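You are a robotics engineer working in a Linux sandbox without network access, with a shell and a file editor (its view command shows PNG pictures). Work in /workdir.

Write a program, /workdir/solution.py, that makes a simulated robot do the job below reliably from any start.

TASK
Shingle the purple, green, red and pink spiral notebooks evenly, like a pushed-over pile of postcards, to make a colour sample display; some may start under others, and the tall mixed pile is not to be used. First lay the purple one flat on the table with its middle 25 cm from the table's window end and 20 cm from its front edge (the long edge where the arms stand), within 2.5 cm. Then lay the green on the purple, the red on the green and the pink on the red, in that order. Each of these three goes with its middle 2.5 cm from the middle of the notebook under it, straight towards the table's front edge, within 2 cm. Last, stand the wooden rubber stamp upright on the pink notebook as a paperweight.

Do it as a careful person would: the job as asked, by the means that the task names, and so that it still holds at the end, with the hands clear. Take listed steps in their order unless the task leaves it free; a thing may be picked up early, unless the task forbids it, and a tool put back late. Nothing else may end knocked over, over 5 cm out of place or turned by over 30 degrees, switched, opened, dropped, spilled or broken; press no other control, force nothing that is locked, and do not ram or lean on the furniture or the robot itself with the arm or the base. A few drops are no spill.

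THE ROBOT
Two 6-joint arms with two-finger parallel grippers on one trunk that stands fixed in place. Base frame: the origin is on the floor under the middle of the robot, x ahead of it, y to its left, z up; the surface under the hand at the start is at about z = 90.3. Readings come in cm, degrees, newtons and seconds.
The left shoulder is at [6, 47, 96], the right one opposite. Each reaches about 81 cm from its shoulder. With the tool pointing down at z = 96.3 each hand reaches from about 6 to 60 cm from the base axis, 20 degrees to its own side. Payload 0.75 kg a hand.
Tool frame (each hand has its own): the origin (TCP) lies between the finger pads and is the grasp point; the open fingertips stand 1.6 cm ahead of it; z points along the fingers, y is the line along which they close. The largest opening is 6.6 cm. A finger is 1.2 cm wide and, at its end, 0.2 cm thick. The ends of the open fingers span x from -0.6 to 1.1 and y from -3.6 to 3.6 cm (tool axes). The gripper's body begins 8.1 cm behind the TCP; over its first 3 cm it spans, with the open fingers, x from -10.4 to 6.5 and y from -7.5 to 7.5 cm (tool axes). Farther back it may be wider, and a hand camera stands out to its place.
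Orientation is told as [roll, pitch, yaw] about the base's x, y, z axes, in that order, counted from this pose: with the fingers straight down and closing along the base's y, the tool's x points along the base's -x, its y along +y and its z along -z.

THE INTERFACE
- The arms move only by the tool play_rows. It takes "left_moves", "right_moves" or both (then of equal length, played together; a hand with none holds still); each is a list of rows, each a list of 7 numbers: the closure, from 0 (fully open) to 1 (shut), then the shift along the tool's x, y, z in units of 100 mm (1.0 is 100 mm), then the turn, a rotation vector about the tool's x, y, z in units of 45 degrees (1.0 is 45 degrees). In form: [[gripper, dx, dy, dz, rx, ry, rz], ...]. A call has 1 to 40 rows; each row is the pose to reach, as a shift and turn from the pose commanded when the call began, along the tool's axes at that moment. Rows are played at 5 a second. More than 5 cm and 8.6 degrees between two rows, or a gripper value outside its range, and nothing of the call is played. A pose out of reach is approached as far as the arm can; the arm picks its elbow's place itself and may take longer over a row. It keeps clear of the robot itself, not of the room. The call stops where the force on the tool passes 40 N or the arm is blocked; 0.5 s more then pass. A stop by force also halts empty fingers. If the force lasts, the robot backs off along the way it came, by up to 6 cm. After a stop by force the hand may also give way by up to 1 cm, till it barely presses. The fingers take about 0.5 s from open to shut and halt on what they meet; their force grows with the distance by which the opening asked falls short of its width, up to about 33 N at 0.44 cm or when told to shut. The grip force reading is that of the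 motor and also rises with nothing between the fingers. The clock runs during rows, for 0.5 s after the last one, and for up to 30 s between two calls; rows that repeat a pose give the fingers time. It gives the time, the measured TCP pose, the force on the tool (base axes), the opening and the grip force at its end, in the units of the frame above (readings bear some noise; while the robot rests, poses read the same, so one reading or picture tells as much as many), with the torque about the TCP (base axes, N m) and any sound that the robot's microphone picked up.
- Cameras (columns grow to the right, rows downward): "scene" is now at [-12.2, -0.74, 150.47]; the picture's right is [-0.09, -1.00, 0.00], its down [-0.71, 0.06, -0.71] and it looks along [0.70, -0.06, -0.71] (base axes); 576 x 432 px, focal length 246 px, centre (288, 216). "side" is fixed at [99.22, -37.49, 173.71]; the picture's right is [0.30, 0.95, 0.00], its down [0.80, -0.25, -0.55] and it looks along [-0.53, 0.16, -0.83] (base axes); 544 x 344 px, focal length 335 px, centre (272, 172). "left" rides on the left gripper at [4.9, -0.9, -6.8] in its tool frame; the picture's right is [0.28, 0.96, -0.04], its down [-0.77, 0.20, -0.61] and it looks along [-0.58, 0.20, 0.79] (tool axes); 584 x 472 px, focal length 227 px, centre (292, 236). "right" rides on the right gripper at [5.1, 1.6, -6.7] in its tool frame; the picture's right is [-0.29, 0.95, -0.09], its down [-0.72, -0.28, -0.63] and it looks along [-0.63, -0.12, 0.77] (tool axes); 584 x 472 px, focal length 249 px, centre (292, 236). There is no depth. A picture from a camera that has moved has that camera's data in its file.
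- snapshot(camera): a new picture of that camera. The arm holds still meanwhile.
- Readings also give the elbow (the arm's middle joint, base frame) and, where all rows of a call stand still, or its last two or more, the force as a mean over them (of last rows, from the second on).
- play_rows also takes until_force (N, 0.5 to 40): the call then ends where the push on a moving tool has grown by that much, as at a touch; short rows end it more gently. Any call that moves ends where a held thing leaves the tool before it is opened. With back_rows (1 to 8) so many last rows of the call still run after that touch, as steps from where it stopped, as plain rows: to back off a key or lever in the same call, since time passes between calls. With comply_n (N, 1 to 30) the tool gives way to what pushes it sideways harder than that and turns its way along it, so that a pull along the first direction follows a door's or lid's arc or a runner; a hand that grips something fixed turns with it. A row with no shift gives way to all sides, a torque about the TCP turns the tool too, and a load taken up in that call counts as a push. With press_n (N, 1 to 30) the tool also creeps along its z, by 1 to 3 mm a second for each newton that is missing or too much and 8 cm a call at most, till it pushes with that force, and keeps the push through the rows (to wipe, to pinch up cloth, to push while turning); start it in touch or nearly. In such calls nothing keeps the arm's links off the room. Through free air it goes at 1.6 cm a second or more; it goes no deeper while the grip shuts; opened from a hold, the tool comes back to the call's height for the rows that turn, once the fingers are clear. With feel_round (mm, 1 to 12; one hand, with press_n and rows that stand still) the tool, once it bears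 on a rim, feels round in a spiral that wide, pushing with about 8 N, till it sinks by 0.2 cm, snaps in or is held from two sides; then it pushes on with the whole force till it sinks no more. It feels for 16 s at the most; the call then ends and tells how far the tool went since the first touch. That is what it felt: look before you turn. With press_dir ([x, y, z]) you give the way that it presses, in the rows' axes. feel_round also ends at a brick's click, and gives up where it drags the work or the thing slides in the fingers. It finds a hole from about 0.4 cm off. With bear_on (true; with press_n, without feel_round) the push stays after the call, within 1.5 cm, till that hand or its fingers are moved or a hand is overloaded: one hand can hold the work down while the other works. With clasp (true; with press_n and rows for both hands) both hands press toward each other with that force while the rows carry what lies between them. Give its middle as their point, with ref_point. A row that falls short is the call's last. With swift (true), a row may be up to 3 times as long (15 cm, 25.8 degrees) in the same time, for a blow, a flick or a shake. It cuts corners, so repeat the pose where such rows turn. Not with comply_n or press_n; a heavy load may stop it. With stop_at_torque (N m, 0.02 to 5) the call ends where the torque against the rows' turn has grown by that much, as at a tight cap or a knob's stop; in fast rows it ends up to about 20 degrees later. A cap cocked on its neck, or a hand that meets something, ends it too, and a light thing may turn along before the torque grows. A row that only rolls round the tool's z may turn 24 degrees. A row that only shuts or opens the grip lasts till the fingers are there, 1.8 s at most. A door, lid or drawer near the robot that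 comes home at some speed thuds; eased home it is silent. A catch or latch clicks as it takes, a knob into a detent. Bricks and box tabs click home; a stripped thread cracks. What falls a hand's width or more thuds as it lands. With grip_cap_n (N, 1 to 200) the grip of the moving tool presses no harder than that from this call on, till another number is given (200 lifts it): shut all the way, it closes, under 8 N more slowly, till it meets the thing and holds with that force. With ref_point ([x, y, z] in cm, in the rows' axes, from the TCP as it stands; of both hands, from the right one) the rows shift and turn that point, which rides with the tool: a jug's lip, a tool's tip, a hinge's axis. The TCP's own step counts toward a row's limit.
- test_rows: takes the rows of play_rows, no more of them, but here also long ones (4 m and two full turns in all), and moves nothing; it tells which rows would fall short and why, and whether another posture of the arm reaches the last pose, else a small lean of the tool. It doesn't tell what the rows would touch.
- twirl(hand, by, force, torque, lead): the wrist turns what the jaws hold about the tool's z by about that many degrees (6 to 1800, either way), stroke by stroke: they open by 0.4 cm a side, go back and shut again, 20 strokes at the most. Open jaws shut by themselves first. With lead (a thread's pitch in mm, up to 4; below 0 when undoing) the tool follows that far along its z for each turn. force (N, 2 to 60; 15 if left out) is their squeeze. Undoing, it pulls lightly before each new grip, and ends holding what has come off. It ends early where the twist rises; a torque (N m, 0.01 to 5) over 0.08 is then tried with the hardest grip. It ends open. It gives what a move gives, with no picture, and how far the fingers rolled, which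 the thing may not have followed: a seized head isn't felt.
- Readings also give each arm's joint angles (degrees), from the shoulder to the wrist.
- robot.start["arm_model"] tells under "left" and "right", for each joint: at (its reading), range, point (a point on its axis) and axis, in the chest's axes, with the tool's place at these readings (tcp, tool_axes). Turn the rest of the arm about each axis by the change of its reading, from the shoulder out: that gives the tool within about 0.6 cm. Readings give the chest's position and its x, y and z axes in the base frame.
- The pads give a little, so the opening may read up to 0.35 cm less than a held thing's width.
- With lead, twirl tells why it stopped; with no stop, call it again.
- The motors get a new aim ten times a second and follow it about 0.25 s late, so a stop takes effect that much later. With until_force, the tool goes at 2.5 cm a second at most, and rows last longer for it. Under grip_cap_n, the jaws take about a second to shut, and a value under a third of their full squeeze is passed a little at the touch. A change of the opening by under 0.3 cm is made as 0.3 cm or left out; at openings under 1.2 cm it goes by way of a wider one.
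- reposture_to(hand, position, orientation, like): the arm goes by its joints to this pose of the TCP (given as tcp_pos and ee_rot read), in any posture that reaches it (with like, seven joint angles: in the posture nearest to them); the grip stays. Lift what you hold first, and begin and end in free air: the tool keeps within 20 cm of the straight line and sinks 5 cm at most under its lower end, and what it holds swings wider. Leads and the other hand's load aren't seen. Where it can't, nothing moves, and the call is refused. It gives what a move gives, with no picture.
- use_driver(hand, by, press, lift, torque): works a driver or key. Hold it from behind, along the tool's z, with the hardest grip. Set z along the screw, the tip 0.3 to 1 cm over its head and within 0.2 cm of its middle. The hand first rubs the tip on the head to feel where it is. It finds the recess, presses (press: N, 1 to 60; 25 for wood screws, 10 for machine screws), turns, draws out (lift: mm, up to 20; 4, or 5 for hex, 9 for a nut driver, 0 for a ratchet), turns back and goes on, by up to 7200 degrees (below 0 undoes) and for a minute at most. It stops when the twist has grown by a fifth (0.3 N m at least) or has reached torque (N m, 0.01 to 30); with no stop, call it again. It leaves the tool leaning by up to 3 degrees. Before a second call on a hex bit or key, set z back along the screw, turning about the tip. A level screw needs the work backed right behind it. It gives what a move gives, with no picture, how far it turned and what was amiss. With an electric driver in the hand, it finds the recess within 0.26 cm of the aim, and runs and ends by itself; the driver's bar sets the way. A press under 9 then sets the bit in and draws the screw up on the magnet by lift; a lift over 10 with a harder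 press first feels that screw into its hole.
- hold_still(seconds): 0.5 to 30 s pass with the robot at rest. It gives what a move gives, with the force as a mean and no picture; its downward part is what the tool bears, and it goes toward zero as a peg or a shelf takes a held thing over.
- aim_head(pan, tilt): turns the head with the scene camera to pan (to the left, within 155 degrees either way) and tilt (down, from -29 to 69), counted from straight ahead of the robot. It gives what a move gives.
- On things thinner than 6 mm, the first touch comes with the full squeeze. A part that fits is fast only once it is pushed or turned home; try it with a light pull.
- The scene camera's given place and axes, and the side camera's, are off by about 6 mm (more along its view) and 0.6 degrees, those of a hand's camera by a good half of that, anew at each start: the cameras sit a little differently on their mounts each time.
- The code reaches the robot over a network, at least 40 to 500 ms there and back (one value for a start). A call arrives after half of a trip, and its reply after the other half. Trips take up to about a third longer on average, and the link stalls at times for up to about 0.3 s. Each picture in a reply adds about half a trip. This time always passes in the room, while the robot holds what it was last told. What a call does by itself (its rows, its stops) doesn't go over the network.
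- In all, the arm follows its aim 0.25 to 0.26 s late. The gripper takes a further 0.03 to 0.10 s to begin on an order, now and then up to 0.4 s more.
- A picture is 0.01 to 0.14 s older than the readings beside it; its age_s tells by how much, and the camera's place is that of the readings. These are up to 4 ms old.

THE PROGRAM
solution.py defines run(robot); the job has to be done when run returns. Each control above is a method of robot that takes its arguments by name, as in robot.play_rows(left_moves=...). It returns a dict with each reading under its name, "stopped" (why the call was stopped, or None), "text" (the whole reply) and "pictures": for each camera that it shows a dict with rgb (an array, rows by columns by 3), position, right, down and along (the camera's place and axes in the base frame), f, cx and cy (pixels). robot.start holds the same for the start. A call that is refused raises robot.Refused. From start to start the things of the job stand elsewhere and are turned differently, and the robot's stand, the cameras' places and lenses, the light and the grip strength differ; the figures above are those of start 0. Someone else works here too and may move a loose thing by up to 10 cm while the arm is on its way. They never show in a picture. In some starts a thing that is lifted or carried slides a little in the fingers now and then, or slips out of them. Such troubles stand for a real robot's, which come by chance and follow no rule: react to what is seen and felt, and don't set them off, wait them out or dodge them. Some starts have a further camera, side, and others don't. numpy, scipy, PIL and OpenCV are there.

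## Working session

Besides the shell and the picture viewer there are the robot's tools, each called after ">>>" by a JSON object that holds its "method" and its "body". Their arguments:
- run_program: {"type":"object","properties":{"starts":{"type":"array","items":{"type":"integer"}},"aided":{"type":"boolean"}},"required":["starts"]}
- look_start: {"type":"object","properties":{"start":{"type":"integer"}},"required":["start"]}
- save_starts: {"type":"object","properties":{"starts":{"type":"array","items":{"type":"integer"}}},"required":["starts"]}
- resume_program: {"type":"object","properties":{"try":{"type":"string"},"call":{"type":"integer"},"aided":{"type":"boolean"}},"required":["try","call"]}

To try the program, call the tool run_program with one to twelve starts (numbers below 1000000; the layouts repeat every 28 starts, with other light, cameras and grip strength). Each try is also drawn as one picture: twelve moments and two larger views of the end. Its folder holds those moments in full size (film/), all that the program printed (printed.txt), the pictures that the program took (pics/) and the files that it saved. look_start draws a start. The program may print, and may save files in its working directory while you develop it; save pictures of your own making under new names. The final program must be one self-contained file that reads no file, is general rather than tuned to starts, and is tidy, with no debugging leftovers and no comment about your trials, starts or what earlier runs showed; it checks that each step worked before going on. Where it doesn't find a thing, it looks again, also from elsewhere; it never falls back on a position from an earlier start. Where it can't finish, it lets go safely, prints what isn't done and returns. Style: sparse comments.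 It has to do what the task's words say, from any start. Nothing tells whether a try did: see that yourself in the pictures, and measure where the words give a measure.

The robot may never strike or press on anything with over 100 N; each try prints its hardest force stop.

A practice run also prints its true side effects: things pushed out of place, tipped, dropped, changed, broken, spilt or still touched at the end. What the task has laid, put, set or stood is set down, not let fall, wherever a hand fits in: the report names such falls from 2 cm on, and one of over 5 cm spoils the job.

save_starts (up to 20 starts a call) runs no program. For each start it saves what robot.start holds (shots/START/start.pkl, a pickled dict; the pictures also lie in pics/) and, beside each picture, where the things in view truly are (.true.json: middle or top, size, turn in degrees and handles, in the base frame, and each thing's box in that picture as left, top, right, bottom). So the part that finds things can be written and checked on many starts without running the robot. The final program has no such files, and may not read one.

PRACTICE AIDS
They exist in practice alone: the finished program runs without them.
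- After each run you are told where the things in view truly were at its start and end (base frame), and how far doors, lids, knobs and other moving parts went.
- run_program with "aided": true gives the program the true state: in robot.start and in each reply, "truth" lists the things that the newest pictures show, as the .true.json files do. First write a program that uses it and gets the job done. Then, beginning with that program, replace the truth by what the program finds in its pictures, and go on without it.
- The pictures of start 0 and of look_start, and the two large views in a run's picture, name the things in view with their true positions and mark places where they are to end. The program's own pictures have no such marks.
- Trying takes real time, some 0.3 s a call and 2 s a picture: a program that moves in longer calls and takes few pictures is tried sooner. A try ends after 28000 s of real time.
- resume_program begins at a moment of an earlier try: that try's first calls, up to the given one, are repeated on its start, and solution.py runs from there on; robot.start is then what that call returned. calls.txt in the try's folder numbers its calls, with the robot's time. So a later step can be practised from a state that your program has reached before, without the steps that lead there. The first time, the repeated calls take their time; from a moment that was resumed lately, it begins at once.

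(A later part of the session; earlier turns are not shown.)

```bash
cd /workdir/dev; cat p1.py
```

```text
"""Shingle four spiral notebooks and stand the rubber stamp on top.

The notebooks are wider than the jaws, so each is slid over the table's front edge,
pinched by its faces and let down on the display from the lower finger.

Lengths are in cm and angles in degrees. The table frame has its origin on the top at the
front corner of the window end, x away from the front edge, y to the left and z up.
"""
from contextlib import suppress
from dataclasses import dataclass, replace
from functools import cached_property
from itertools import takewhile

import cv2
import numpy as np
from scipy import ndimage
from scipy.optimize import least_squares
from scipy.spatial.transform import Rotation

X, Y, Z = np.eye(3)

ORDER = ("purple", "green", "red", "pink")
LENGTH, WIDTH, THICK = 12.4, 8.0, 0.8
FIRST_PLACE = np.array([20.0, -25.0, THICK])
SHINGLE_STEP = np.array([-2.5, 0.0, THICK])
BRINK = 2.6
MOST_STEPS, MOST_SETBACKS = 50, 9

COVER = (-6.0, 6.0, 3.7)
LABEL = (-4.65, -2.58, 2.33)
HUES = {"purple": (258, 335), "violet": (258, 304), "pink": (308, 344), "red": (344, 373),
        "green": (105, 178), "wood": (15, 46)}
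USUAL_HUE = {"pink": 332.5, "red": 353.5}
ROUGH_HEIGHT, TABLE_THICK = 90.0, 2.2
WORK_AREA, CELL = (-10.0, 56.0, -62.0, 8.0), 0.34

KNOB_HEIGHT, KNOB_RADIUS = 6.3, 1.42
NECK_HEIGHT, NECK_RADIUS = 3.9, 0.62

DOWN = np.diag([-1.0, 1.0, -1.0])
FINGERTIP = np.array([0.3, 0.0, 1.6])
WRIST, SAG = 20.0, 0.3
OPEN = 6.6
FINGER = np.array([[[0.83, 3.42, 1.6], [1.46, 4.68, -1.4]], [[-0.12, 3.27, 1.6], [0.76, 3.27, 1.6]],
                   [[-1.15, 3.55, -1.3], [-0.12, 3.27, 1.6]]])
FINGER_EDGES = np.concatenate([FINGER, FINGER[:, ::-1] * [1, -1, 1]])


class Trouble(Exception):
    """A step did not work out."""


class Lost(Trouble):
    """A thing is not where it was."""


def turn(vector):
    return Rotation.from_rotvec(vector, degrees=True).as_matrix()


def turn_of(matrix):
    return Rotation.from_matrix(matrix).as_rotvec(degrees=True)


def norm(vector):
    return float(np.linalg.norm(vector))


def wrap(angle, period=360.0):
    return (angle + period / 2) % period - period / 2


def square(middle, half):
    return middle[0] - half, middle[0] + half, middle[1] - half, middle[1] + half


def grid(area, height, cell):
    x, y = np.mgrid[area[0]:area[1]:cell, area[2]:area[3]:cell]
    return np.dstack([x, y, np.full_like(x, height)])


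def peak(points, score):
    return points.reshape(-1, 3)[score.argmax()]


def box_edges(near, far, half):
    corners = np.array([[far, half, 0], [far, -half, 0], [near, -half, 0], [near, half, 0]])
    return np.stack([corners, np.roll(corners, -1, axis=0)], axis=1)


@dataclass(frozen=True, eq=False)
class Camera:
    position: np.ndarray
    axes: np.ndarray
    focal: float
    centre: np.ndarray

    @classmethod
    def of(cls, picture):
        axes = np.column_stack([picture["right"], picture["down"], picture["along"]])
        centre = np.array([picture["cx"], picture["cy"]]) - 0.5
        return cls(np.array(picture["position"], float), axes, picture["f"], centre)

    def within(self, origin, axes):
        return replace(self, position=axes.T @ (self.position - origin), axes=axes.T @ self.axes)

    def carried(self, origin, axes):
        return replace(self, position=origin + axes @ self.position, axes=axes @ self.axes)

    def project(self, points):
        local = (points - self.position) @ self.axes
        return local[..., :2] / np.maximum(local[..., 2:], 0.5) * self.focal + self.centre

    def sample(self, image, points):
        return cv2.remap(image, self.project(points).astype(np.float32), None, cv2.INTER_LINEAR)

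    def behind(self, point, height):
        """The point at this height on the same line of sight."""
        ray = point - self.position
        return point + ray * (height - point[..., 2:]) / ray[..., 2:]


class View:
    """A picture with its camera in the table frame; drift is how far the light shifts the reddish hues."""

    def __init__(self, rgb, camera, drift=0.0):
        self.rgb = cv2.GaussianBlur(np.asarray(rgb, np.float32), (0, 0), 0.6)
        self.camera, self.drift = camera, drift

    @cached_property
    def white(self):
        table = self.camera.sample(self.rgb, grid((1, 66, -66, -1), 0.0, 0.5)).reshape(-1, 3)
        table = table[table.min(axis=1) > np.maximum(0.55 * table.max(axis=1), 25)]
        if len(table) < 50:
            return np.percentile(self.rgb, 85, axis=(0, 1)).astype(np.float32) + 1
        table = table[table[:, 1] > 0.6 * np.percentile(table[:, 1], 80)]
        unclipped = table[table.max(axis=1) < 250]
        if len(unclipped) > 0.03 * len(table):
            table = unclipped
        return np.median(table, axis=0)

    @cached_property
    def brightness(self):
        return (self.rgb / self.white).max(axis=2)

    @cached_property
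    def paleness(self):
        saturation = self.hue_and_chroma[1] / (self.brightness + 0.01)
        return np.clip((0.4 - saturation) / 0.2, 0, 1)

    @cached_property
    def hue_and_chroma(self):
        balanced = self.rgb / self.white
        # Burnt-out parts of the table have lost the colour cast.
        chroma = np.minimum(np.ptp(balanced, axis=2), 2 * np.ptp(self.rgb, axis=2) / self.white.mean())
        return cv2.cvtColor(balanced, cv2.COLOR_RGB2HSV)[..., 0], chroma

    def drift_by(self, book):
        """The drift as this notebook shows it."""
        if book.colour not in USUAL_HUE:
            return self.drift
        hue, chroma = self.hue_and_chroma
        corners = self.camera.project(book.edges()[:4, 0]).astype(np.int32)
        inside = cv2.fillConvexPoly(np.zeros_like(hue), corners, 1.0)
        drifts = wrap(hue[inside * chroma > 0.25] - USUAL_HUE[book.colour])
        drifts = drifts[abs(drifts - self.drift) < 15]
        return float(np.median(drifts)) if len(drifts) > 50 else self.drift

    def tint(self, colour):
        hue, chroma = self.hue_and_chroma
        low, high = HUES[colour]
        drift = 0.0 if colour in ("green", "wood") else self.drift
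        outside = np.abs(wrap(hue - drift - (low + high) / 2)) - (high - low) / 2
        return np.clip(0.5 - outside / 6, 0, 1) * chroma

    def mask(self, colour):
        return np.clip((self.tint(colour) - 0.07) / 0.12, 0, 1)


def normals_of(segments):
    along = segments[:, 1] - segments[:, 0]
    return along[:, ::-1] * [1, -1] / (np.linalg.norm(along, axis=1, keepdims=True) + 1e-9)


def find_steps(image, segments, reach, least, count):
    """Where the image falls most steeply across each segment, and whether it falls enough."""
    along = np.linspace(0.1, 0.9, count)[:, None]
    bases = segments[:, None, 0] * (1 - along) + segments[:, None, 1] * along
    across = np.arange(-1.5 * reach - 2, 1.5 * reach + 2.1, 0.25)
    lines = bases[:, :, None] + across[:, None] * normals_of(segments)[:, None, None]
    values = ndimage.map_coordinates(image, [lines[..., 1], lines[..., 0]], order=1, mode="nearest")
    blur = 4 * max(0.8, reach / 6)
    fall = -2.5 * blur * ndimage.gaussian_filter1d(values, blur, order=1, mode="nearest")
    fall[..., np.abs(across) > reach] = 0
    best = fall.argmax(axis=2)
    points = np.take_along_axis(lines, best[..., None, None], axis=2)[:, :, 0]
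    inside = ((points > 3) & (points < np.array(image.shape[::-1]) - 4)).all(axis=2)
    return points, inside & (fall.max(axis=2) > least) & (np.abs(across[best]) < reach - 0.2)


def fit_edges(outline, spread, stages, count=20, guess=0.0):
    """Fit the parameters of outline(), which gives pixel segments, to edges in images.

    Returns the parameters and the share of each segment that lies on an edge.
    """
    spread = np.array(spread, float)
    found = np.zeros(len(spread)) + guess

    def gaps(parameters):
        segments = outline(parameters)
        return np.einsum("ijk,ik->ij", points - segments[:, None, 0], normals_of(segments))

    for image, reach, least in stages:
        points, seen = find_steps(image, outline(found), reach, least, count)
        scale = max(0.5, reach / 6)
        found = least_squares(lambda p: np.append(gaps(p)[seen] / scale, p / spread), found,
                              loss="cauchy", x_scale=spread, max_nfev=25).x
    return found, (seen & (np.abs(gaps(found)) < 1.2)).mean(axis=1)


@dataclass(frozen=True, eq=False)
class Book:
    """A notebook: the middle of its cover, and the heading from its label to its other end."""
    colour: str
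    top: np.ndarray
    heading: float
    labelled: bool
    slope: float = 0.0

    @property
    def skew(self):
        return wrap(self.heading, 180.0)

    @property
    def ahead(self):
        return turn(self.skew * Z) @ X

    @property
    def near_edge(self):
        return self.top - self.ahead * LENGTH / 2

    @property
    def axes(self):
        return turn(self.slope * Y) @ turn(self.heading * Z)

    def edges(self):
        boxes = [box_edges(*COVER)] + [box_edges(*LABEL)[:, ::-1]] * self.labelled
        return self.top + np.concatenate(boxes) @ self.axes.T

    def shifted(self, by, heading=0.0):
        return replace(self, top=self.top + by, heading=self.heading + heading)

    def squared_at(self, top):
        return self.shifted(top - self.top, -self.skew)

    def gap_to(self, other):
        """The gap between the two notebooks, seen from above; below zero where they overlap."""
        sides = np.vstack([self.axes.T[:2], other.axes.T[:2]])
        reach = (abs(sides @ self.axes) + abs(sides @ other.axes)) @ [LENGTH / 2, WIDTH / 2, 0]
        return (abs(sides @ (self.top - other.top)) - reach).max()

    def beyond_rim(self, points):
        local = abs((points - self.top) @ self.axes)
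        return np.maximum(local[..., 0] - LENGTH / 2, local[..., 1] - WIDTH / 2)


def find_table(picture, height):
    """Origin and axes of the table frame in the base frame for a top at this height, or None."""
    camera = Camera.of(picture)
    grey = cv2.GaussianBlur(np.asarray(picture["rgb"], np.float32).mean(axis=2), (0, 0), 0.6)
    points = grid((5.0, 95.0, -45.0, 65.0), height, 0.5)
    grey = np.minimum(grey / np.float32(np.percentile(camera.sample(grey, points), 85) + 1e-3), 0.7)

    def corner(yaw):
        top = camera.sample(grey, points @ turn(yaw * Z).T)
        ahead = ndimage.gaussian_filter1d(top, 1.5, axis=0, order=1)
        aside = -ndimage.gaussian_filter1d(top, 1.5, axis=1, order=1)
        score = np.minimum(ndimage.uniform_filter1d(ahead, 81, axis=1, origin=40, mode="constant"),
                           ndimage.uniform_filter1d(aside, 61, axis=0, origin=-30, mode="constant"))
        return score.max(), yaw, turn(yaw * Z) @ (peak(points, score) + 1.5 * X)

    _, yaw, origin = max((corner(yaw) for yaw in np.arange(-20.0, 20.1, 1.0)), key=lambda c: c[0])
    # The head looks at the front face, so the outline there is the underside's edge.
    edges = np.array([[[0, -60, -TABLE_THICK], [0, 0, -TABLE_THICK]], [[0, 0, 0], [55, 0, 0]]])

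    def frame(p):
        return origin + [p[0], p[1], 0], turn((yaw + p[2]) * Z)

    def outline(p):
        return camera.within(*frame(p)).project(np.stack([edges[0], edges[1] @ turn(p[3] * Z)]))

    found, share = fit_edges(outline, (3, 3, 3, 2), [(grey, 6, 0.1), (grey, 3, 0.1)], count=50)
    return frame(found) if share.min() > 0.35 else None


PATTERN_GRID = grid((-8.5, 8.51, -8.5, 8.51), 0.0, CELL)


def cover_pattern(heading):
    """Weights over a notebook's plain half, labelled half, label and surroundings."""
    along, across, _ = np.moveaxis(PATTERN_GRID @ turn(heading * Z), 2, 0)

    def inside(box, margin=0.0):
        return (along > box[0] - margin) & (along < box[1] + margin) & (abs(across) < box[2] + margin)

    cover = inside(COVER) & ~inside(LABEL, 0.2)
    parts = cover & (along > 0), cover & (along < -1), inside(LABEL, -0.2), inside(COVER, 1.0) & ~inside(COVER)
    return [(part / part.sum()).astype(np.float32) for part in parts]


def mean_under(image, weights):
    return cv2.filter2D(image, -1, weights, borderType=cv2.BORDER_CONSTANT)


def find_book(view, colour, height):
    """The notebook of this colour if most of its cover shows, else None."""
    points = grid(WORK_AREA, height, CELL)
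    own, violet = (view.camera.sample(view.mask(name), points) for name in (colour, "violet"))
    pale = view.camera.sample(view.paleness, points)
    # The purple cover is half violet and half nearly pink.
    near_half = 0.2 * own + 0.8 * violet if colour == "purple" else own - violet
    foreign = own + 8 * violet if colour == "pink" else own
    best, book = 0.58, None
    find_book.score = 0  #DEV
    for heading in range(0, 360, 9):
        far, near, label, around = cover_pattern(heading)
        blank, stained = mean_under(pale, label), mean_under((1 - own) * (1 - pale), label)
        filled = 0.4 * mean_under(own, far) + 0.6 * mean_under(near_half, near)
        score = filled * (0.9 + 0.1 * blank - 0.3 * stained) - 0.3 * mean_under(foreign, around)
        find_book.score = max(find_book.score, score.max())  #DEV
        if score.max() > best:
            labelled = bool(blank.flat[score.argmax()] > 0.5)
            find_book.blank = blank.flat[score.argmax()]  #DEV
            best, book = score.max(), Book(colour, peak(points, score), float(heading), labelled)
    return book and track_book(view, book)


def track_book(view, book):
    """The notebook's place in the head's view, from a near guess; None if it is not there."""
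    def outline(p):
        moved = book.shifted([p[0], p[1], 0], p[2])
        return view.camera.project(moved.top + (1 + p[3]) * (moved.edges() - moved.top))

    tint, spread = view.tint(book.colour), (2, 2, 10, 0.01)
    found, _ = fit_edges(lambda p: outline(p)[:4], spread, [(tint, 7, 0.05), (tint, 4, 0.05)])
    found, share = fit_edges(outline, spread, [(tint, 3.5, 0.05), (tint, 2.5, 0.05)], guess=found)
    track_book.share = share  #DEV
    fits = max(share.mean(), share[:4].mean()) > 0.45 and abs(found[3]) < 0.2
    return book.shifted([found[0], found[1], 0], found[2]) if fits else None


def lies_there(view, book):
    """Whether an end and a side of the notebook show just where they are expected."""
    _, seen = find_steps(view.tint(book.colour), view.camera.project(book.edges()[:4]), 3, 0.05, 20)
    shares = seen.mean(axis=1)
    return min(shares[0::2].max(), shares[1::2].max()) > 0.4


def refit(view, book, height):
    book = replace(book, top=view.camera.behind(book.top, height))
    return track_book(view, book) or book


def bare_patch(view, colour, upper, others):
    """Middle and width of the widest part that shows of the notebook under this one."""
    cell = 0.2
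    points = grid(square(upper.top, 15), upper.top[2], cell)
    beyond = upper.beyond_rim(points)
    tint = view.camera.sample(view.tint(colour), points)
    for book in upper, *others:
        tint *= book.beyond_rim(view.camera.behind(points, book.top[2])) > 0
    bare = tint > np.maximum(0.4 * ndimage.maximum_filter(tint, 15), 0.06)
    depth = ndimage.distance_transform_edt(bare, cell)
    depth[beyond > 1.5 * depth + 1] = 0
    middle = peak(points, ndimage.gaussian_filter(depth, 4))
    return view.camera.behind(middle, upper.top[2] - THICK), 2 * depth.max()


def guess_piles(view, showing):
    """For each notebook that shows, the hidden one that peeps out from under it."""
    beneath = {}
    for colour in ORDER:
        uppers = [book for book in showing.values() if book.colour not in beneath]
        if uppers and colour not in showing:
            upper = max(uppers, key=lambda book: bare_patch(view, colour, book, showing.values())[1])
            beneath[upper.colour] = colour
    return beneath


def mount_by_fingers(view, mount):
    """A hand camera's true place in the tool frame, from the outline of the open fingers."""
    def shifted(p):
        return replace(mount, position=mount.position + p)

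    dark = 1 - np.minimum(view.brightness, 0.7)
    found, share = fit_edges(lambda p: shifted(p).project(FINGER_EDGES), (0.3, 0.3, 0.3),
                             [(dark, reach, 0.08) for reach in (28, 12, 4)], count=12)
    mount_by_fingers.info = found, share  #DEV
    return shifted(found) if min(share[:3].mean(), share[3:].mean()) > 0.6 else None


def error_by_book(view, pose, book):
    """Shift and turn from this pose to the true one, by the hand's view of a known notebook, or None."""
    view.drift = view.drift_by(book)
    mount = view.camera.within(pose.position, pose.axes)
    edges, spread = book.edges(), (1, 1, 1, 3, 3, 3)
    tint, mask = view.tint(book.colour), view.mask(book.colour)

    def outline(p):
        return mount.carried(pose.position + p[:3], turn(p[3:]) @ pose.axes).project(edges)

    shifts = grid(square((0, 0), 7), 0.0, 0.5).reshape(-1, 1, 3) @ view.camera.axes.T
    far, near, label, around = cover_pattern(book.heading)
    weights = far + near - around - 0.3 * book.labelled * label
    score = view.camera.sample(2 * mask - 1, book.top + PATTERN_GRID.reshape(-1, 3) - shifts) @ weights.ravel()
    stages = [(mask, reach, 0.3) for reach in (30, 16, 7)] + [(tint, reach, 0.06) for reach in (4, 2.5)]
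    found, share = fit_edges(outline, spread, stages, guess=np.r_[peak(shifts, score), 0, 0, 0])
    error_by_book.coarse = peak(shifts, score)  #DEV
    error_by_book.info = found, share, edges, mount.carried(pose.position + found[:3], turn(found[3:]) @ pose.axes)  #DEV
    # The spiral may hide one edge.
    return found if np.sort(share)[1:].mean() > 0.65 else None


def handle_edges(foot, eye):
    """The outline of the stamp's neck and knob as seen from this point."""
    knob = foot + KNOB_HEIGHT * Z
    right = np.cross(knob - eye, Z)
    up = np.cross(right, knob - eye)
    right, up = right / norm(right), up / norm(up)
    arc = [knob + KNOB_RADIUS * (np.sin(a) * right + np.cos(a) * up) for a in np.radians(np.linspace(-108, 108, 10))]
    points = np.array([foot + NECK_HEIGHT * Z - NECK_RADIUS * right, *arc, foot + NECK_HEIGHT * Z + NECK_RADIUS * right])
    return np.stack([points[:-1], points[1:]], axis=1)


def find_stamp(view, floor=0.0, area=WORK_AREA, doubt=0.01):
    """The foot of the upright stamp, or None; doubt is how far off the floor's height may be."""
    points, wood = grid(area, floor, 0.25), view.mask("wood")

    def at(height):
        return view.camera.sample(wood, points + height * Z)

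    knob = at(KNOB_HEIGHT)
    handle = np.mean([at(height) for height in np.linspace(2.0, KNOB_HEIGHT + 1.0, 8)], axis=0)
    score = handle - 0.4 * (np.roll(knob, 12, axis=1) + np.roll(knob, -12, axis=1) + at(KNOB_HEIGHT + 2.6))
    score = ndimage.gaussian_filter(score, 1.2)
    find_stamp.score = score.max()  #DEV
    if score.max() < 0.5:
        return None
    foot = peak(points, score)
    edges = handle_edges(foot, view.camera.position)
    size = view.camera.focal / norm(foot + KNOB_HEIGHT * Z - view.camera.position)
    found, share = fit_edges(lambda p: view.camera.project(edges + p), (1.5, 1.5, doubt),
                             [(view.tint("wood"), max(2.5, part * size), 0.04) for part in (0.6, 0.3, 0.1)], count=4)
    find_stamp.info = found, share.mean(), view.camera.project(edges + found)  #DEV
    return foot + found
```

```bash
cd /workdir/dev; cat p2.py
```

```text
from p1 import *  #DEV


def tool_axes(tilt, yaw, roll=0.0):
    """Fingers tilted below the horizon; the jaws close sideways at roll 0, up and down at 90."""
    return turn(yaw * Z) @ turn((tilt - 90) * Y) @ DOWN @ turn(roll * Z)


@dataclass(frozen=True, eq=False)
class Pose:
    position: np.ndarray
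    axes: np.ndarray
    opening: float = OPEN

    @property
    def tip(self):
        return self.position + self.axes @ FINGERTIP

    def shifted(self, by, **changes):
        return replace(self, position=self.position + by, **changes)

    def steps_to(self, goal, pace):
        shift, swing = goal.position - self.position, turn_of(goal.axes @ self.axes.T)
        spread = goal.opening - self.opening
        count = int(max(norm(shift) / pace, norm(swing) / 8.0, abs(spread) / 2 / pace)) + 1
        return [Pose(self.position + s * shift, turn(s * swing) @ self.axes, self.opening + s * spread)
                for s in np.arange(1, count + 1) / count]

    def row_to(self, goal):
        shift = self.axes.T @ (goal.position - self.position)
        closure = np.clip(1 - goal.opening / OPEN, 0, 1)
        return np.r_[closure, shift / 10, turn_of(self.axes.T @ goal.axes) / 45].tolist()


class Bias:
    """Kalman estimate of how an arm misreads its pose: joint offsets, a shift and a turn."""

    def __init__(self, model):
        self.model = model
        self.errors = np.zeros(13)
        self.doubt = np.diag(np.repeat([2.0, 0.5], [7, 6]) ** 2)

    def influence(self, angles):
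        """How each error shifts and turns the tool at these joint angles, in the base frame."""
        points, axes = np.array([*self.model["point"], self.model["tcp"]]), np.array(self.model["axis"])
        for joint, change in enumerate(np.subtract(angles, self.model["at"])):
            swing = turn(change * axes[joint]).T
            points[joint:] = points[joint] + (points[joint:] - points[joint]) @ swing
            axes[joint:] = axes[joint:] @ swing
        shifts = np.radians(np.cross(axes, points[-1] - points[:-1]))
        return np.hstack([np.vstack([shifts.T, axes.T]), np.eye(6)])

    def at(self, angles):
        shift, swing = np.split(self.influence(angles) @ self.errors, 2)
        return shift, turn(swing)

    def update(self, angles, surprise):
        influence = self.influence(angles)
        self.doubt += np.diag(np.repeat([0.0, 0.18], [7, 6]) ** 2)
        noise = np.diag(np.repeat([0.05, 0.2], 3) ** 2)
        gain = self.doubt @ influence.T @ np.linalg.inv(influence @ self.doubt @ influence.T + noise)
        self.errors += gain @ surprise
        self.doubt -= gain @ influence @ self.doubt


@dataclass
class Room:
    """What is known of the room: the table frame's origin and axes, and the drift of the hues."""
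    table: tuple = (ROUGH_HEIGHT * Z, np.eye(3))
    drift: float = 0.0


class Arm:
    """An arm that is moved by true poses in the table frame."""

    def __init__(self, robot, name, room):
        self.robot, self.name, self.room = robot, name, room
        self.side = 1 if name == "left" else -1
        self.reply = robot.start
        self.model = robot.start["arm_model"][name]
        self.bias = Bias(self.model)
        self.aim = replace(self.reading, opening=OPEN)
        self.mount = Camera.of(robot.start["pictures"][name]).within(self.aim.position, self.aim.axes)
        self.true_mount = None

    @property
    def angles(self):
        return self.reply[f"{self.name}_joint angles"]

    @property
    def reading(self):
        position, angles, opening = (self.reply[f"{self.name}_{key}"] for key in ("tcp_pos", "ee_rot", "opening"))
        axes = Rotation.from_euler("xyz", angles, degrees=True).as_matrix() @ DOWN
        return Pose(np.array(position, float), axes, opening)

    @property
    def pose(self):
        (origin, axes), (shift, swing), reading = self.room.table, self.bias.at(self.angles), self.reading
        return Pose(axes.T @ (reading.position + shift - origin), axes.T @ swing @ reading.axes, reading.opening)

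    @property
    def shoulder(self):
        origin, axes = self.room.table
        return axes.T @ (np.add(self.robot.start["chest position"], self.model["point"][1]) - origin)

    @property
    def rest(self):
        return Pose(self.shoulder + [22.0, -5.0 * self.side, 16.0], tool_axes(80, 0.0))

    @property
    def parked(self):
        return norm(self.pose.position - self.rest.position) < 5

    @property
    def holding(self):
        return self.aim.opening < 0.1 and self.reading.opening > 0.3

    def as_read(self, pose):
        (origin, axes), (shift, swing) = self.room.table, self.bias.at(self.angles)
        return Pose(origin + axes @ pose.position - shift, swing.T @ axes @ pose.axes, pose.opening)

    def stretch(self, pose):
        return norm(pose.position - WRIST * pose.axes[:, 2] - self.shoulder)

    def bearing(self, point):
        x, y, _ = point - self.shoulder
        return np.degrees(np.arctan2(y, x))

    def pointing(self, place, tilt, opening=0.0, point=FINGERTIP):
        """This point of the tool at this place, with the fingers leaning away from the shoulder."""
        axes = tool_axes(tilt, self.bearing(place))
        return Pose(place - axes @ point, axes, opening)

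    def overlooking(self, place, tilt):
        return self.pointing(place, tilt, OPEN, 16 * Z)

    def steepest(self, tilt, *places):
        while tilt > 30 and max(self.stretch(self.pointing(place, tilt)) for place in places) > 57.5:
            tilt -= 5
        return tilt

    def pinching(self, tip, tilt, yaw, opening):
        """One finger above the other, the lower one's tip at this place."""
        axes = tool_axes(tilt, yaw, 90 * self.side)
        half_gap = self.side * max(opening, THICK) / 2 * Y
        return Pose(tip + axes @ (half_gap - FINGERTIP), axes, opening)

    def move(self, *poses, pace=4.0, pause=0, **options):
        path = [self.aim]
        for pose in poses:
            path += path[-1].steps_to(self.as_read(pose), pace)
        path = path[1:] + path[-1:] * pause
        while path:
            part, path = path[:40], path[40:]
            rows = [self.aim.row_to(pose) for pose in part]
            self.reply = self.robot.play_rows(**{f"{self.name}_moves": rows}, **options)
            self.aim = part[-1]
            if self.reply["stopped"] or "out of reach" in self.reply["text"]:
                self.resync()
                raise Trouble(f"the {self.name} arm stopped: {self.reply['stopped'] or 'out of reach'}")

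    def resync(self):
        self.aim = replace(self.reading, opening=self.aim.opening)

    def settle(self, *poses, within=0.2, **options):
        """Move, then take out what the soft joints leave short of the last pose."""
        self.move(*poses, **options)
        goal = poses[-1]
        for _ in range(4):
            self.resync()
            if norm(goal.tip - self.pose.tip) < within and norm(turn_of(goal.axes @ self.pose.axes.T)) < 7 * within:
                break
            self.move(goal)
        if norm(goal.tip - self.pose.tip) > within + 1:
            raise Trouble(f"the {self.name} arm falls short")

    def creep(self, start, goal, pace=0.5):
        """Follow a line closely: each short step takes out what the last one left."""
        for pose in start.steps_to(goal, pace):
            self.resync()
            self.move(pose, pace=1.5)

    def press(self, *poses, **options):
        down = self.aim.axes.T @ -Z
        self.move(*poses, press_n=3, press_dir=down.tolist(), **options)

    def touch_down(self, pose, pause):
        """Feel down from this pose until the fingertips press lightly."""
        self.settle(pose.shifted(0.5 * Z), within=0.4, pace=2.5)
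        self.press(pose, pause=pause)
        state(self, "pressed")  #DEV

    def drag(self, pose):
        self.press(pose, pace=1.0)
        state(self, "dragged")  #DEV
        self.move(pose.shifted(3.5 * Z), pace=1.0)
        self.resync()

    def camera_at(self, pose):
        return (self.true_mount or self.mount).carried(pose.position, pose.axes)

    def look(self):
        picture = self.robot.snapshot(camera=self.name)["pictures"][self.name]
        view = View(picture["rgb"], self.camera_at(self.pose), self.room.drift)
        if self.true_mount is None and self.reading.opening > OPEN - 0.2:
            self.true_mount = mount_by_fingers(view, self.mount)
            note("mount", self.name, *mount_by_fingers.info)  #DEV
            view.camera = self.camera_at(self.pose)
        return view

    def sight(self, book, vantage):
        """The error of the arm's pose, by a look at a notebook whose place is known."""
        self.settle(vantage, within=0.7)
        view = self.look()
        error = error_by_book(view, self.pose, book)
        note("align", self.name, book.colour, *error_by_book.info[:2], "drift", view.drift - self.room.drift)  #DEV
        draw(view, error_by_book.info[3].project(error_by_book.info[2]))  #DEV
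        if error is None or norm(error[:3]) > 4.5:
            raise Lost(f"the {book.colour} notebook is not where it was")
        return error

    def correct(self, error):
        self.bias.update(self.angles, (error.reshape(2, 3) @ self.room.table[1].T).ravel())
        note("  bias", self.bias.at(self.angles)[0], turn_of(self.bias.at(self.angles)[1]), self.angles)  #DEV

    def park(self):
        if not self.parked:
            pose = replace(self.pose, opening=self.aim.opening)
            way = turn(self.bearing(pose.position) * Z) @ [-0.6, 0, 1] if self.stretch(pose) > 45 else Z
            self.move(pose.shifted(max(0.0, 16 - pose.position[2]) * way), self.rest, pace=4.8)

    def let_go(self):
        self.resync()
        pose = replace(self.pose, opening=OPEN)
        self.move(pose, pace=0.6)
        self.move(pose.shifted(-6 * pose.axes[:, 2]), pace=1.5)

    def withdraw(self):
        """Set down whatever is still held and back away."""
        if self.holding:
            self.press(replace(self.pose, opening=0.0), pause=20)
            self.let_go()
        elif not self.parked:
            pose = self.pose
            self.move(pose.shifted(-6 * pose.axes[:, 2], opening=self.aim.opening), pace=1.5)
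        self.park()
```

```bash
cd /workdir/dev; cat p3.py
```

```text
from p2 import *  #DEV


@dataclass
class Pinch:
    """A grip this deep on a notebook's near end; twist and aside tell how the notebook sits in it."""
    arm: Arm
    depth: float
    twist: float = 0.0
    aside: float = 0.0

    def pose(self, place, height, tilt, opening=0.0):
        """The notebook's near edge at this height above where it lies at this place."""
        edge = place.near_edge * [1, 1, 0] + height * Z - self.aside * Y
        tip = edge + self.depth * tool_axes(tilt, place.skew)[:, 2]
        return self.arm.pinching(tip, tilt, place.skew - self.twist, opening)

    def clearing(self, place, height, tilt, opening=0.0):
        """As pose, but with the far edge at this height."""
        return self.pose(place, height + LENGTH * np.sin(np.radians(tilt)), tilt, opening)

    def vantage(self, book):
        """Before the notebook's near end, far enough aside for the camera to see all of it."""
        pose = Pose(book.top - 11 * book.ahead + 8.3 * Z, tool_axes(25, book.skew, 90 * self.arm.side))
        margin = self.arm.camera_at(pose).project(book.edges())[..., 1].min()
        return pose.shifted(np.clip((50 - margin) / 24, -1.0, 3.0) * pose.axes[:, 0])

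    def take(self, book):
        arm, level = self.arm, book.top[2] - THICK
        under = self.pose(book, level - 1.0, 12, 5.0)
        arm.settle(under.shifted(-3 * book.ahead), within=0.5, pace=2.5)
        arm.settle(under, pace=1.0)
        state(arm, "under")  #DEV
        # The hand rises as the jaws shut, so that the upper finger never levers the notebook.
        arm.move(self.pose(book, level + 2.6, 12, 1.6), self.pose(book, level + 3.0, 12), pace=0.7, pause=1)
        state(arm, "shut")  #DEV
        if not 0.3 < arm.pose.opening < 1.1:
            arm.move(under, pace=0.7)
            raise Trouble(f"the pinch missed the {book.colour} notebook")

    def measure(self, view, book):
        pose = self.arm.pose
        along, lever = pose.axes[:, 2], LENGTH / 2 - self.depth
        yaw, slope = np.degrees([np.arctan2(along[1], along[0]), -np.arcsin(along[2])])
        held = book.squared_at(pose.tip + lever * along + THICK / 2 * Z)
        found = track_book(view, replace(held, slope=slope))
        seen(view, found or held, "held" if found else "held LOST")  #DEV
        if found: note("resid", self.arm.name, found.top - held.top, found.skew - yaw)  #DEV
        if found:
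            self.twist = found.skew - yaw if abs(found.skew - yaw) > 3 else 0.0
            self.aside = 0.7 * (found.top[1] - held.top[1] - lever * np.sin(np.radians(self.twist)))
            if self.twist: note("TWIST", self.twist)  #DEV

    def let_down(self, place):
        """Rest the far edge first, then lower the near edge on the opening lower finger."""
        arm, level = self.arm, place.top[2] - THICK
        arm.creep(replace(arm.pose, opening=0.0), self.clearing(place, level + 1.7, 25), pace=3.0)
        arm.settle(self.clearing(place, level + 0.6, 25), pace=1.0, within=0.3)
        state(arm, "down")  #DEV
        if not arm.holding:
            raise Trouble(f"the {place.colour} notebook slipped")
        lowered = self.pose(place, max(level - 0.3, 0.8 + 0.7 * self.depth), 45, OPEN)
        arm.move(self.clearing(place, level + 0.3, 25, 1.6), lowered, pace=0.35)
        arm.move(lowered.shifted(-(self.depth + 1.5) * X), pace=0.5)
        arm.move(lowered.shifted(-6 * X + 4 * Z))


@dataclass
class KnobGrip:
    """A grip on the stamp's knob with the fingers tilted this much."""
    arm: Arm
    tilt: float

    def pose(self, foot, opening=0.0):
        return self.arm.pointing(foot + KNOB_HEIGHT * Z, self.tilt, opening, [0.1, 0, -0.5])

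    def take(self, foot):
        """Close in on the stamp by the hand's camera and grip it; returns where it stands."""
        arm, floor = self.arm, foot[2]
        for standoff, leeway in (7.0, 4.0), (0.0, 1.8):
            pose = self.pose(foot, OPEN)
            arm.settle(pose.shifted(-standoff * pose.axes[:, 2]), within=0.4, pace=2.0)
            view = arm.look()
            found = find_stamp(view, floor, square(foot, leeway + 1), doubt=0.4)
            note("stamp", found, find_stamp.score, *find_stamp.info[:2])  #DEV
            draw(view, find_stamp.info[2])  #DEV
            if found is None or norm(found - foot) > leeway:
                raise Lost("the stamp is not where it was")
            foot = found
        arm.settle(self.pose(foot, OPEN), within=0.25)
        arm.move(self.pose(foot), pace=0.5, pause=1)
        state(arm, "stamp shut")  #DEV
        if not arm.holding:
            arm.let_go()
            raise Trouble("the grip missed the stamp")
        return foot

    def lift(self, height):
        pose = self.arm.pose
        rise = self.pose(height * Z).position[2] - pose.position[2]
        self.arm.settle(pose.shifted(rise * Z, opening=0.0), pace=1.5, within=0.4)

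    def stand(self, foot, height):
        arm = self.arm
        arm.move(self.pose(foot + (height - foot[2]) * Z), pace=1.5)
        arm.settle(self.pose(foot + 1.5 * Z), pace=1.5, within=0.3)
        arm.press(self.pose(foot + 0.7 * Z), pace=0.4, pause=8)
        state(arm, "stamp down")  #DEV
        note("  dz", arm.pose.position - self.pose(foot).position)  #DEV
        if abs(arm.pose.position[2] - self.pose(foot).position[2]) > 1.3:
            raise Trouble("the stamp found no footing")
        arm.let_go()


def check_unmoved(view, book):
    seen(view, book, "unmoved" if lies_there(view, book) else "unmoved LOST")  #DEV
    if not lies_there(view, book):
        found = find_book(view, book.colour, book.top[2])
        if found and norm(found.top - book.top) > 1.2:
            raise Lost(f"the {book.colour} notebook has moved")


def lane_to(goal):
    return [goal, goal.shifted((BRINK - goal.top[0]) * X)]


def free_place(book, obstacles, x):
    """The nearest place for the notebook at this distance from the front edge."""
    places = [replace(book, top=np.array([x, y, book.top[2]])) for y in np.arange(-58.0, -6.0, 0.2)]
    free = [place for place in places if all(place.gap_to(other) > 1.5 for other in obstacles)]
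    return min(free or places, key=lambda place: norm(place.top - book.top))


class Job:
    def __init__(self, robot):
        self.robot = robot
        self.room = Room()
        self.arms = [Arm(robot, name, self.room) for name in ("left", "right")]
        self.carrier = None
        self.overview = None
        self.levelled = False
        self.beneath = {}
        self.laid = []
        self.nudges = 0
        self.stamp_home = None
        self.done = False

    def head_picture(self):
        return self.robot.snapshot(camera="scene")["pictures"]["scene"]

    def look(self, picture=None):
        picture = picture or self.head_picture()
        return View(picture["rgb"], Camera.of(picture).within(*self.room.table), self.room.drift)

    def arm_for(self, *places):
        return min(self.arms, key=lambda arm: max(norm(place - arm.shoulder) for place in places))

    def survey(self):
        for pan, tilt in (0, 48), (12, 42), (-12, 54):
            self.robot.aim_head(pan=pan, tilt=tilt)
            picture = self.head_picture()
            table = find_table(picture, ROUGH_HEIGHT)
            if table:
                break
        else:
            raise Trouble("the table's corner is not to be seen")
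        self.overview, self.room.table = picture, table
        view = self.look(picture)
        book = self.locate(view, "red") or self.locate(view, "pink")
        if book:
            self.room.drift = view.drift_by(book)
        note("table", table[0], turn_of(table[1]), "drift", self.room.drift)  #DEV

    def level(self, book):
        """Take the table's height from a close look at a notebook."""
        arm = self.arm_for(book.top)
        error = arm.sight(book, arm.overlooking(book.top, arm.steepest(65, book.top)))
        self.room.table = find_table(self.overview, ROUGH_HEIGHT - error[2] - SAG) or self.room.table
        note("table", self.room.table[0], turn_of(self.room.table[1]))  #DEV
        self.levelled = True

    def approach(self, arm, book, vantage):
        """Align the arm by the notebook; a large error may also mean that this was moved."""
        error = arm.sight(book, vantage)
        if norm(error[:3]) > 1.3:
            check_unmoved(self.look(), book)
            arm.correct(error)
            error = arm.sight(book, vantage)
        arm.correct(error)

    def views(self, first):
        """This view, then a fresh one, then one from either hand."""
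        yield first
        yield self.look()
        for arm in self.arms:
            bearing = arm.bearing(FIRST_PLACE)
            arm.move(Pose(arm.shoulder + turn(bearing * Z) @ [28, 0, 18], tool_axes(85, bearing)))
            view = arm.look()
            arm.park()
            yield view

    def search(self, first, name, find):
        for view in self.views(first):
            found = find(view)
            if found is not None:
                return found
            note("SEARCH LOST", name)  #DEV
        raise Trouble(f"the {name} is not to be seen")

    def pile_under(self, colour):
        lower = self.beneath.get(colour)
        return [lower, *self.pile_under(lower)] if lower else []

    def locate(self, view, colour):
        return find_book(view, colour, THICK * (1 + len(self.pile_under(colour))))

    def take_stock(self, view):
        """The notebooks that show; one of these no longer counts as laid until it is checked."""
        showing = {colour: book for colour in ORDER if (book := self.locate(view, colour))}
        if not self.levelled:
            self.beneath = guess_piles(view, showing)
            note("beneath", self.beneath)  #DEV
        self.beneath = {upper: lower for upper, lower in self.beneath.items() if lower not in showing}
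        self.laid = list(takewhile(lambda book: book.colour not in showing, self.laid))
        half_hidden = {}
        for colour, book in showing.items():
            book = refit(view, book, THICK * (1 + len(self.pile_under(colour))))
            lower = self.beneath.get(colour)
            if lower:
                patch, width = bare_patch(view, lower, book, showing.values())
                if not self.still_laid(lower, book, width) and width > 4.5:
                    half_hidden[lower] = replace(book, colour=lower, top=patch)
                    book = refit(view, book, THICK)
            showing[colour] = book
            if ORDER.index(colour) <= len(self.laid) + 1: seen(view, book, "locate")  #DEV
        return showing | half_hidden

    def still_laid(self, colour, upper, width):
        """Check a covered notebook of the display by the width that shows of it."""
        if not self.laid or self.laid[-1].colour != colour:
            return False
        offset = abs(self.laid[-1].top - upper.top - THICK * X)
        expected = min(offset[:2].max(), 2 * COVER[2])
        note("strip", colour, width, expected)  #DEV
        if abs(max(width, 1.7) - max(expected, 1.7)) < 1.8:
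            return True
        self.laid.pop()
        return False

    @property
    def next_place(self):
        """One step on; steps that came out long must not add up, or the pile tips."""
        if not self.laid:
            return FIRST_PLACE
        place = self.laid[-1].top + SHINGLE_STEP
        place[0] = max(place[0], self.laid[0].top[0] + len(self.laid) * SHINGLE_STEP[0])
        return place

    def advance(self):
        """Look at the table and do the next thing that is needed."""
        for arm in self.arms:
            arm.park()
        if self.overview is None:
            self.survey()
        view = self.look()
        if len(self.laid) == len(ORDER) and self.stamp_stands(view):
            self.done = True
            return
        loose = self.take_stock(view)
        if loose and not self.levelled:
            return self.level(next(iter(loose.values())))
        for colour in ORDER[len(self.laid):]:
            topmost = next((upper for upper in loose if colour in self.pile_under(upper)), colour)
            book = loose.pop(topmost, None) or self.search(
                view, f"{colour} notebook", lambda view: self.locate(view, colour))
            others = list(loose.values())
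            goal = book.squared_at(self.next_place)
            if topmost != colour:
                aside = free_place(book, others + lane_to(book) + lane_to(goal), BRINK + 1)
                return self.fetch(view, book, book.squared_at([*aside.top[:2], THICK]), others)
            miss = goal.top - book.top
            if abs(miss[2]) > THICK / 2 or norm(miss) > 4 or abs(book.skew) > 15 or self.nudges > 4:
                return self.fetch(view, book, goal, others)
            too_long, too_far = (0.35, 1.25) if self.nudges < 2 else (0.6, 1.6)
            note("miss", book.colour, miss, book.skew)  #DEV
            if norm(miss) > too_far or (self.laid and miss[0] > too_long):
                return self.adjust(book, goal, miss[0] > too_long)
            self.laid.append(book)
        self.move_stamp(self.search(view, "upright stamp", self.locate_stamp), self.stamp_place, self.laid[-1])

    def fetch(self, view, book, goal, others):
        """Take the notebook one step nearer to being laid at the goal."""
        foot = self.locate_stamp(view)
        if self.stamp_home is None:
            self.stamp_home = foot
        elif foot is not None and norm(foot - self.stamp_home) > 4:
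            if min(place.beyond_rim(foot) for place in (book, goal, *self.laid)) < 2:
                return self.move_stamp(foot, self.stamp_home, book)
        lane = lane_to(goal)
        for other in others:
            if other.colour not in self.beneath.values() and min(map(other.gap_to, lane)) < 0.8:
                return self.bring_forward(view, other, [b for b in others + [book] if b is not other], lane)
        crowded = any(book.gap_to(other) < 0 for other in others + self.laid)
        if abs(book.skew) > 22 and not crowded:
            return self.straighten(book)
        if crowded or book.near_edge[0] > BRINK + 1 - LENGTH / 2:
            return self.bring_forward(view, book, others)
        self.carry(book, goal)

    def bring_forward(self, view, book, others, reserved=()):
        """Slide the notebook towards the nearest free stretch of the front edge."""
        obstacles = [*others, *self.laid, *reserved]
        supports = [other for other in others + self.laid if book.gap_to(other) < -0.7]
        if supports:
            return self.pull_off(view, book, max(supports, key=lambda other: other.top[2]), obstacles)
        place, spot = free_place(book, obstacles, BRINK), book.top + 2 * X
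        if book.top[2] > 1.5 * THICK:
            # Go in short strokes while it is not sure that the lower notebook comes along.
            patch, width = bare_patch(view, self.beneath[book.colour], book, others)
            note("patch", patch, width)  #DEV
            if width > 2.0:
                spot = patch
            else:
                way = place.top - book.top
                place = book.shifted(way / (int(norm(way) / (4.2 - max(width, 1.0))) + 1))
        self.slide(book, place, spot)

    def slide(self, book, place, spot):
        """Press on this spot and draw the notebook to this place."""
        arm = self.arm_for(book.top, FIRST_PLACE)
        tilt = arm.steepest(65, spot, spot + place.top - book.top)
        self.approach(arm, book, arm.overlooking(book.top, tilt))
        touch = arm.pointing(spot + 0.5 * Z, tilt)
        arm.touch_down(touch, pause=8)
        view = self.look()
        found = track_book(view, book)
        seen(view, found or book, "track" if found else "track LOST")  #DEV
        if found is None:
            raise Lost(f"the {book.colour} notebook is not under the fingers")
        arm.drag(touch.shifted(place.top - found.top))

    def pull_off(self, view, book, support, obstacles):
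        """Draw a notebook off the one that it leans on, by the end that is down."""
        arm = self.carrier or self.arm_for(book.top, FIRST_PLACE)
        book = refit(view, book, THICK + support.top[2] / 2)
        inset = np.array([LENGTH / 2 - 2, WIDTH / 2 - 2, 0])
        low_end = book.top + book.axes @ np.clip((book.top - support.top) @ book.axes, -inset, inset)
        spot = view.camera.behind(low_end, 1.5 * THICK)
        spot[0] = max(spot[0], 2.0)
        way = free_place(book, obstacles, max(book.top[0], BRINK + 2)).top - book.top
        tilt = arm.steepest(65, spot, spot + way)
        touch = arm.pointing(spot + 0.8 * Z, tilt)
        arm.settle(arm.overlooking(spot, tilt), within=0.7)
        arm.move(touch.shifted(3 * Z))
        arm.touch_down(touch, pause=25)
        arm.drag(touch.shifted(way))

    def straighten(self, book):
        """Turn a notebook that lies askew by a push at its far end."""
        way = np.sign(book.skew) * np.cross(book.ahead, Z)
        spot = book.top + 4 * book.ahead - way * WIDTH / 2 - 0.5 * Z
        self.push(self.arm_for(book.top, FIRST_PLACE), book, spot, way, min(abs(book.skew), 35) / 7)

    def carry(self, book, goal):
        arm = self.carrier = self.arm_for(book.top, goal.top)
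        pinch = Pinch(arm, 1.25 if book.top[2] > 1.5 * THICK else 1.8)
        self.approach(arm, book, pinch.vantage(book))
        pinch.take(book)
        self.nudges = 0
        height = max(goal.top[2], book.top[2], 2 * THICK) + 1.0
        raised = pinch.clearing(book.shifted(X), height, 10)
        try:
            arm.settle(raised, within=0.6, pace=1.5)
            arm.move(pinch.clearing(lane_to(goal)[1].shifted(X), height, 10), pace=1.5)
            state(arm, "carried")  #DEV
            view = self.look()
            self.beneath.pop(book.colour, None)
            if goal.top[2] > 1.5 * THICK:
                check_unmoved(view, self.laid[-1])
                self.beneath[book.colour] = self.laid[-1].colour
            pinch.measure(view, book)
            pinch.let_down(goal.shifted(-0.45 * X))
        except Trouble:
            if arm.holding:
                arm.move(raised, pace=1.5)
                pinch.let_down(book.shifted(X))
            raise

    def adjust(self, book, goal, juts_out):
        """Move a notebook that lies nearly right the rest of the way."""
        self.nudges += 1
        if not self.laid:
            return self.slide(book, goal, book.top)
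        miss = goal.top - book.top
        way = np.sign(miss) * (X if juts_out or abs(miss[0]) > abs(miss[1]) else Y)
        spot = book.top - way * [LENGTH / 2, WIDTH / 2, 0] - 0.5 * Z
        if juts_out:
            # Its near edge may have tipped onto the table.
            spot[2] = 0.6
        self.push(self.carrier, book, spot, way, way @ miss + 0.15 * self.nudges, flat=miss[0] < 1.35)

    def push(self, arm, book, spot, way, distance, flat=True):
        """Push the notebook at this spot of its edge."""
        # Leaning fingers that draw towards the shoulder meet the edge before their tips do.
        lead = 1.3 if way @ (book.top - arm.shoulder) < 0 else 0.2
        tilt = arm.steepest(65, spot + 3 * Z - (lead + 2.5) * way, spot + distance * way)
        vantage = arm.overlooking(book.top, tilt)
        if flat:
            self.approach(arm, book, vantage)
        else:
            arm.settle(vantage, within=0.7)
        start, end = (arm.pointing(spot + (along - lead) * way, tilt) for along in (-1.5, distance))
        above = start.shifted(1.2 * Z - way)
        arm.settle(above.shifted(2 * Z), above, within=0.4, pace=2.5)
        arm.creep(above, start)
        arm.creep(start, end)
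        state(arm, "NUDGED")  #DEV
        note("  aim", end.tip)  #DEV
        arm.creep(end, end.shifted(2 * Z - 1.5 * way))

    @property
    def stamp_place(self):
        """On the top notebook, but also above the bottom one so that the pile cannot tip."""
        bottom, top = self.laid[0].top, self.laid[-1].top
        return top + np.clip(bottom[0] - 4.8 - top[0], 1.0, 3.0) * X

    def locate_stamp(self, view):
        """The stamp's foot, on the display or on the table."""
        foot = find_stamp(view)
        for book in reversed(self.laid):
            if foot is not None and book.beyond_rim(view.camera.behind(foot, book.top[2])) < -0.5:
                return find_stamp(view, book.top[2], square(book.top, 9))
        return foot

    def stamp_stands(self, view):
        top = self.laid[-1]
        foot, found = self.locate_stamp(view), track_book(view, top)
        note("stands?", foot, self.stamp_place, find_stamp.score, found and found.top - top.top, track_book.share)  #DEV
        if foot is None or found is None:
            return False
        return norm(foot - self.stamp_place) < 2 and norm(found.top - top.top) < 1.2

    def move_stamp(self, foot, goal, landmark):
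        note("stamp", foot, find_stamp.score, *find_stamp.info[:2])  #DEV
        arm = self.arm_for(foot, goal)
        height = len(self.laid) * THICK + 1.8
        knobs = [place + (height - place[2] + KNOB_HEIGHT) * Z for place in (foot, goal)]
        grip = KnobGrip(arm, arm.steepest(50, *knobs))
        with suppress(Lost):
            self.approach(arm, landmark, arm.overlooking(landmark.top, grip.tilt))
        foot = grip.take(foot)
        try:
            grip.lift(height)
            check_unmoved(self.look(), landmark)
            grip.stand(goal, height)
        except Trouble:
            if arm.holding:
                grip.lift(height)
                grip.stand(foot, height)
            raise

    def left_undone(self):
        return [f"laying the {colour} notebook" for colour in ORDER[len(self.laid):]] + ["standing the stamp on top"]


def run(robot):
    robot = Spy(robot)  #DEV
    job = Job(robot)
    setbacks = 0
    for _ in range(MOST_STEPS):
        try:
            job.advance()
        except (Trouble, robot.Refused) as trouble:
            print(f"Setback: {trouble}")
            note("TROUBLE", str(trouble))  #DEV
            setbacks += 1
            for arm in job.arms:
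                with suppress(Trouble, robot.Refused):
                    arm.withdraw()
        if job.done or setbacks > MOST_SETBACKS:
            break
    for arm in job.arms:
        with suppress(Trouble, robot.Refused):
            arm.withdraw()
    print("Done." if job.done else f"Not done: {', '.join(job.left_undone())}.")
    robot.save()  #DEV
```

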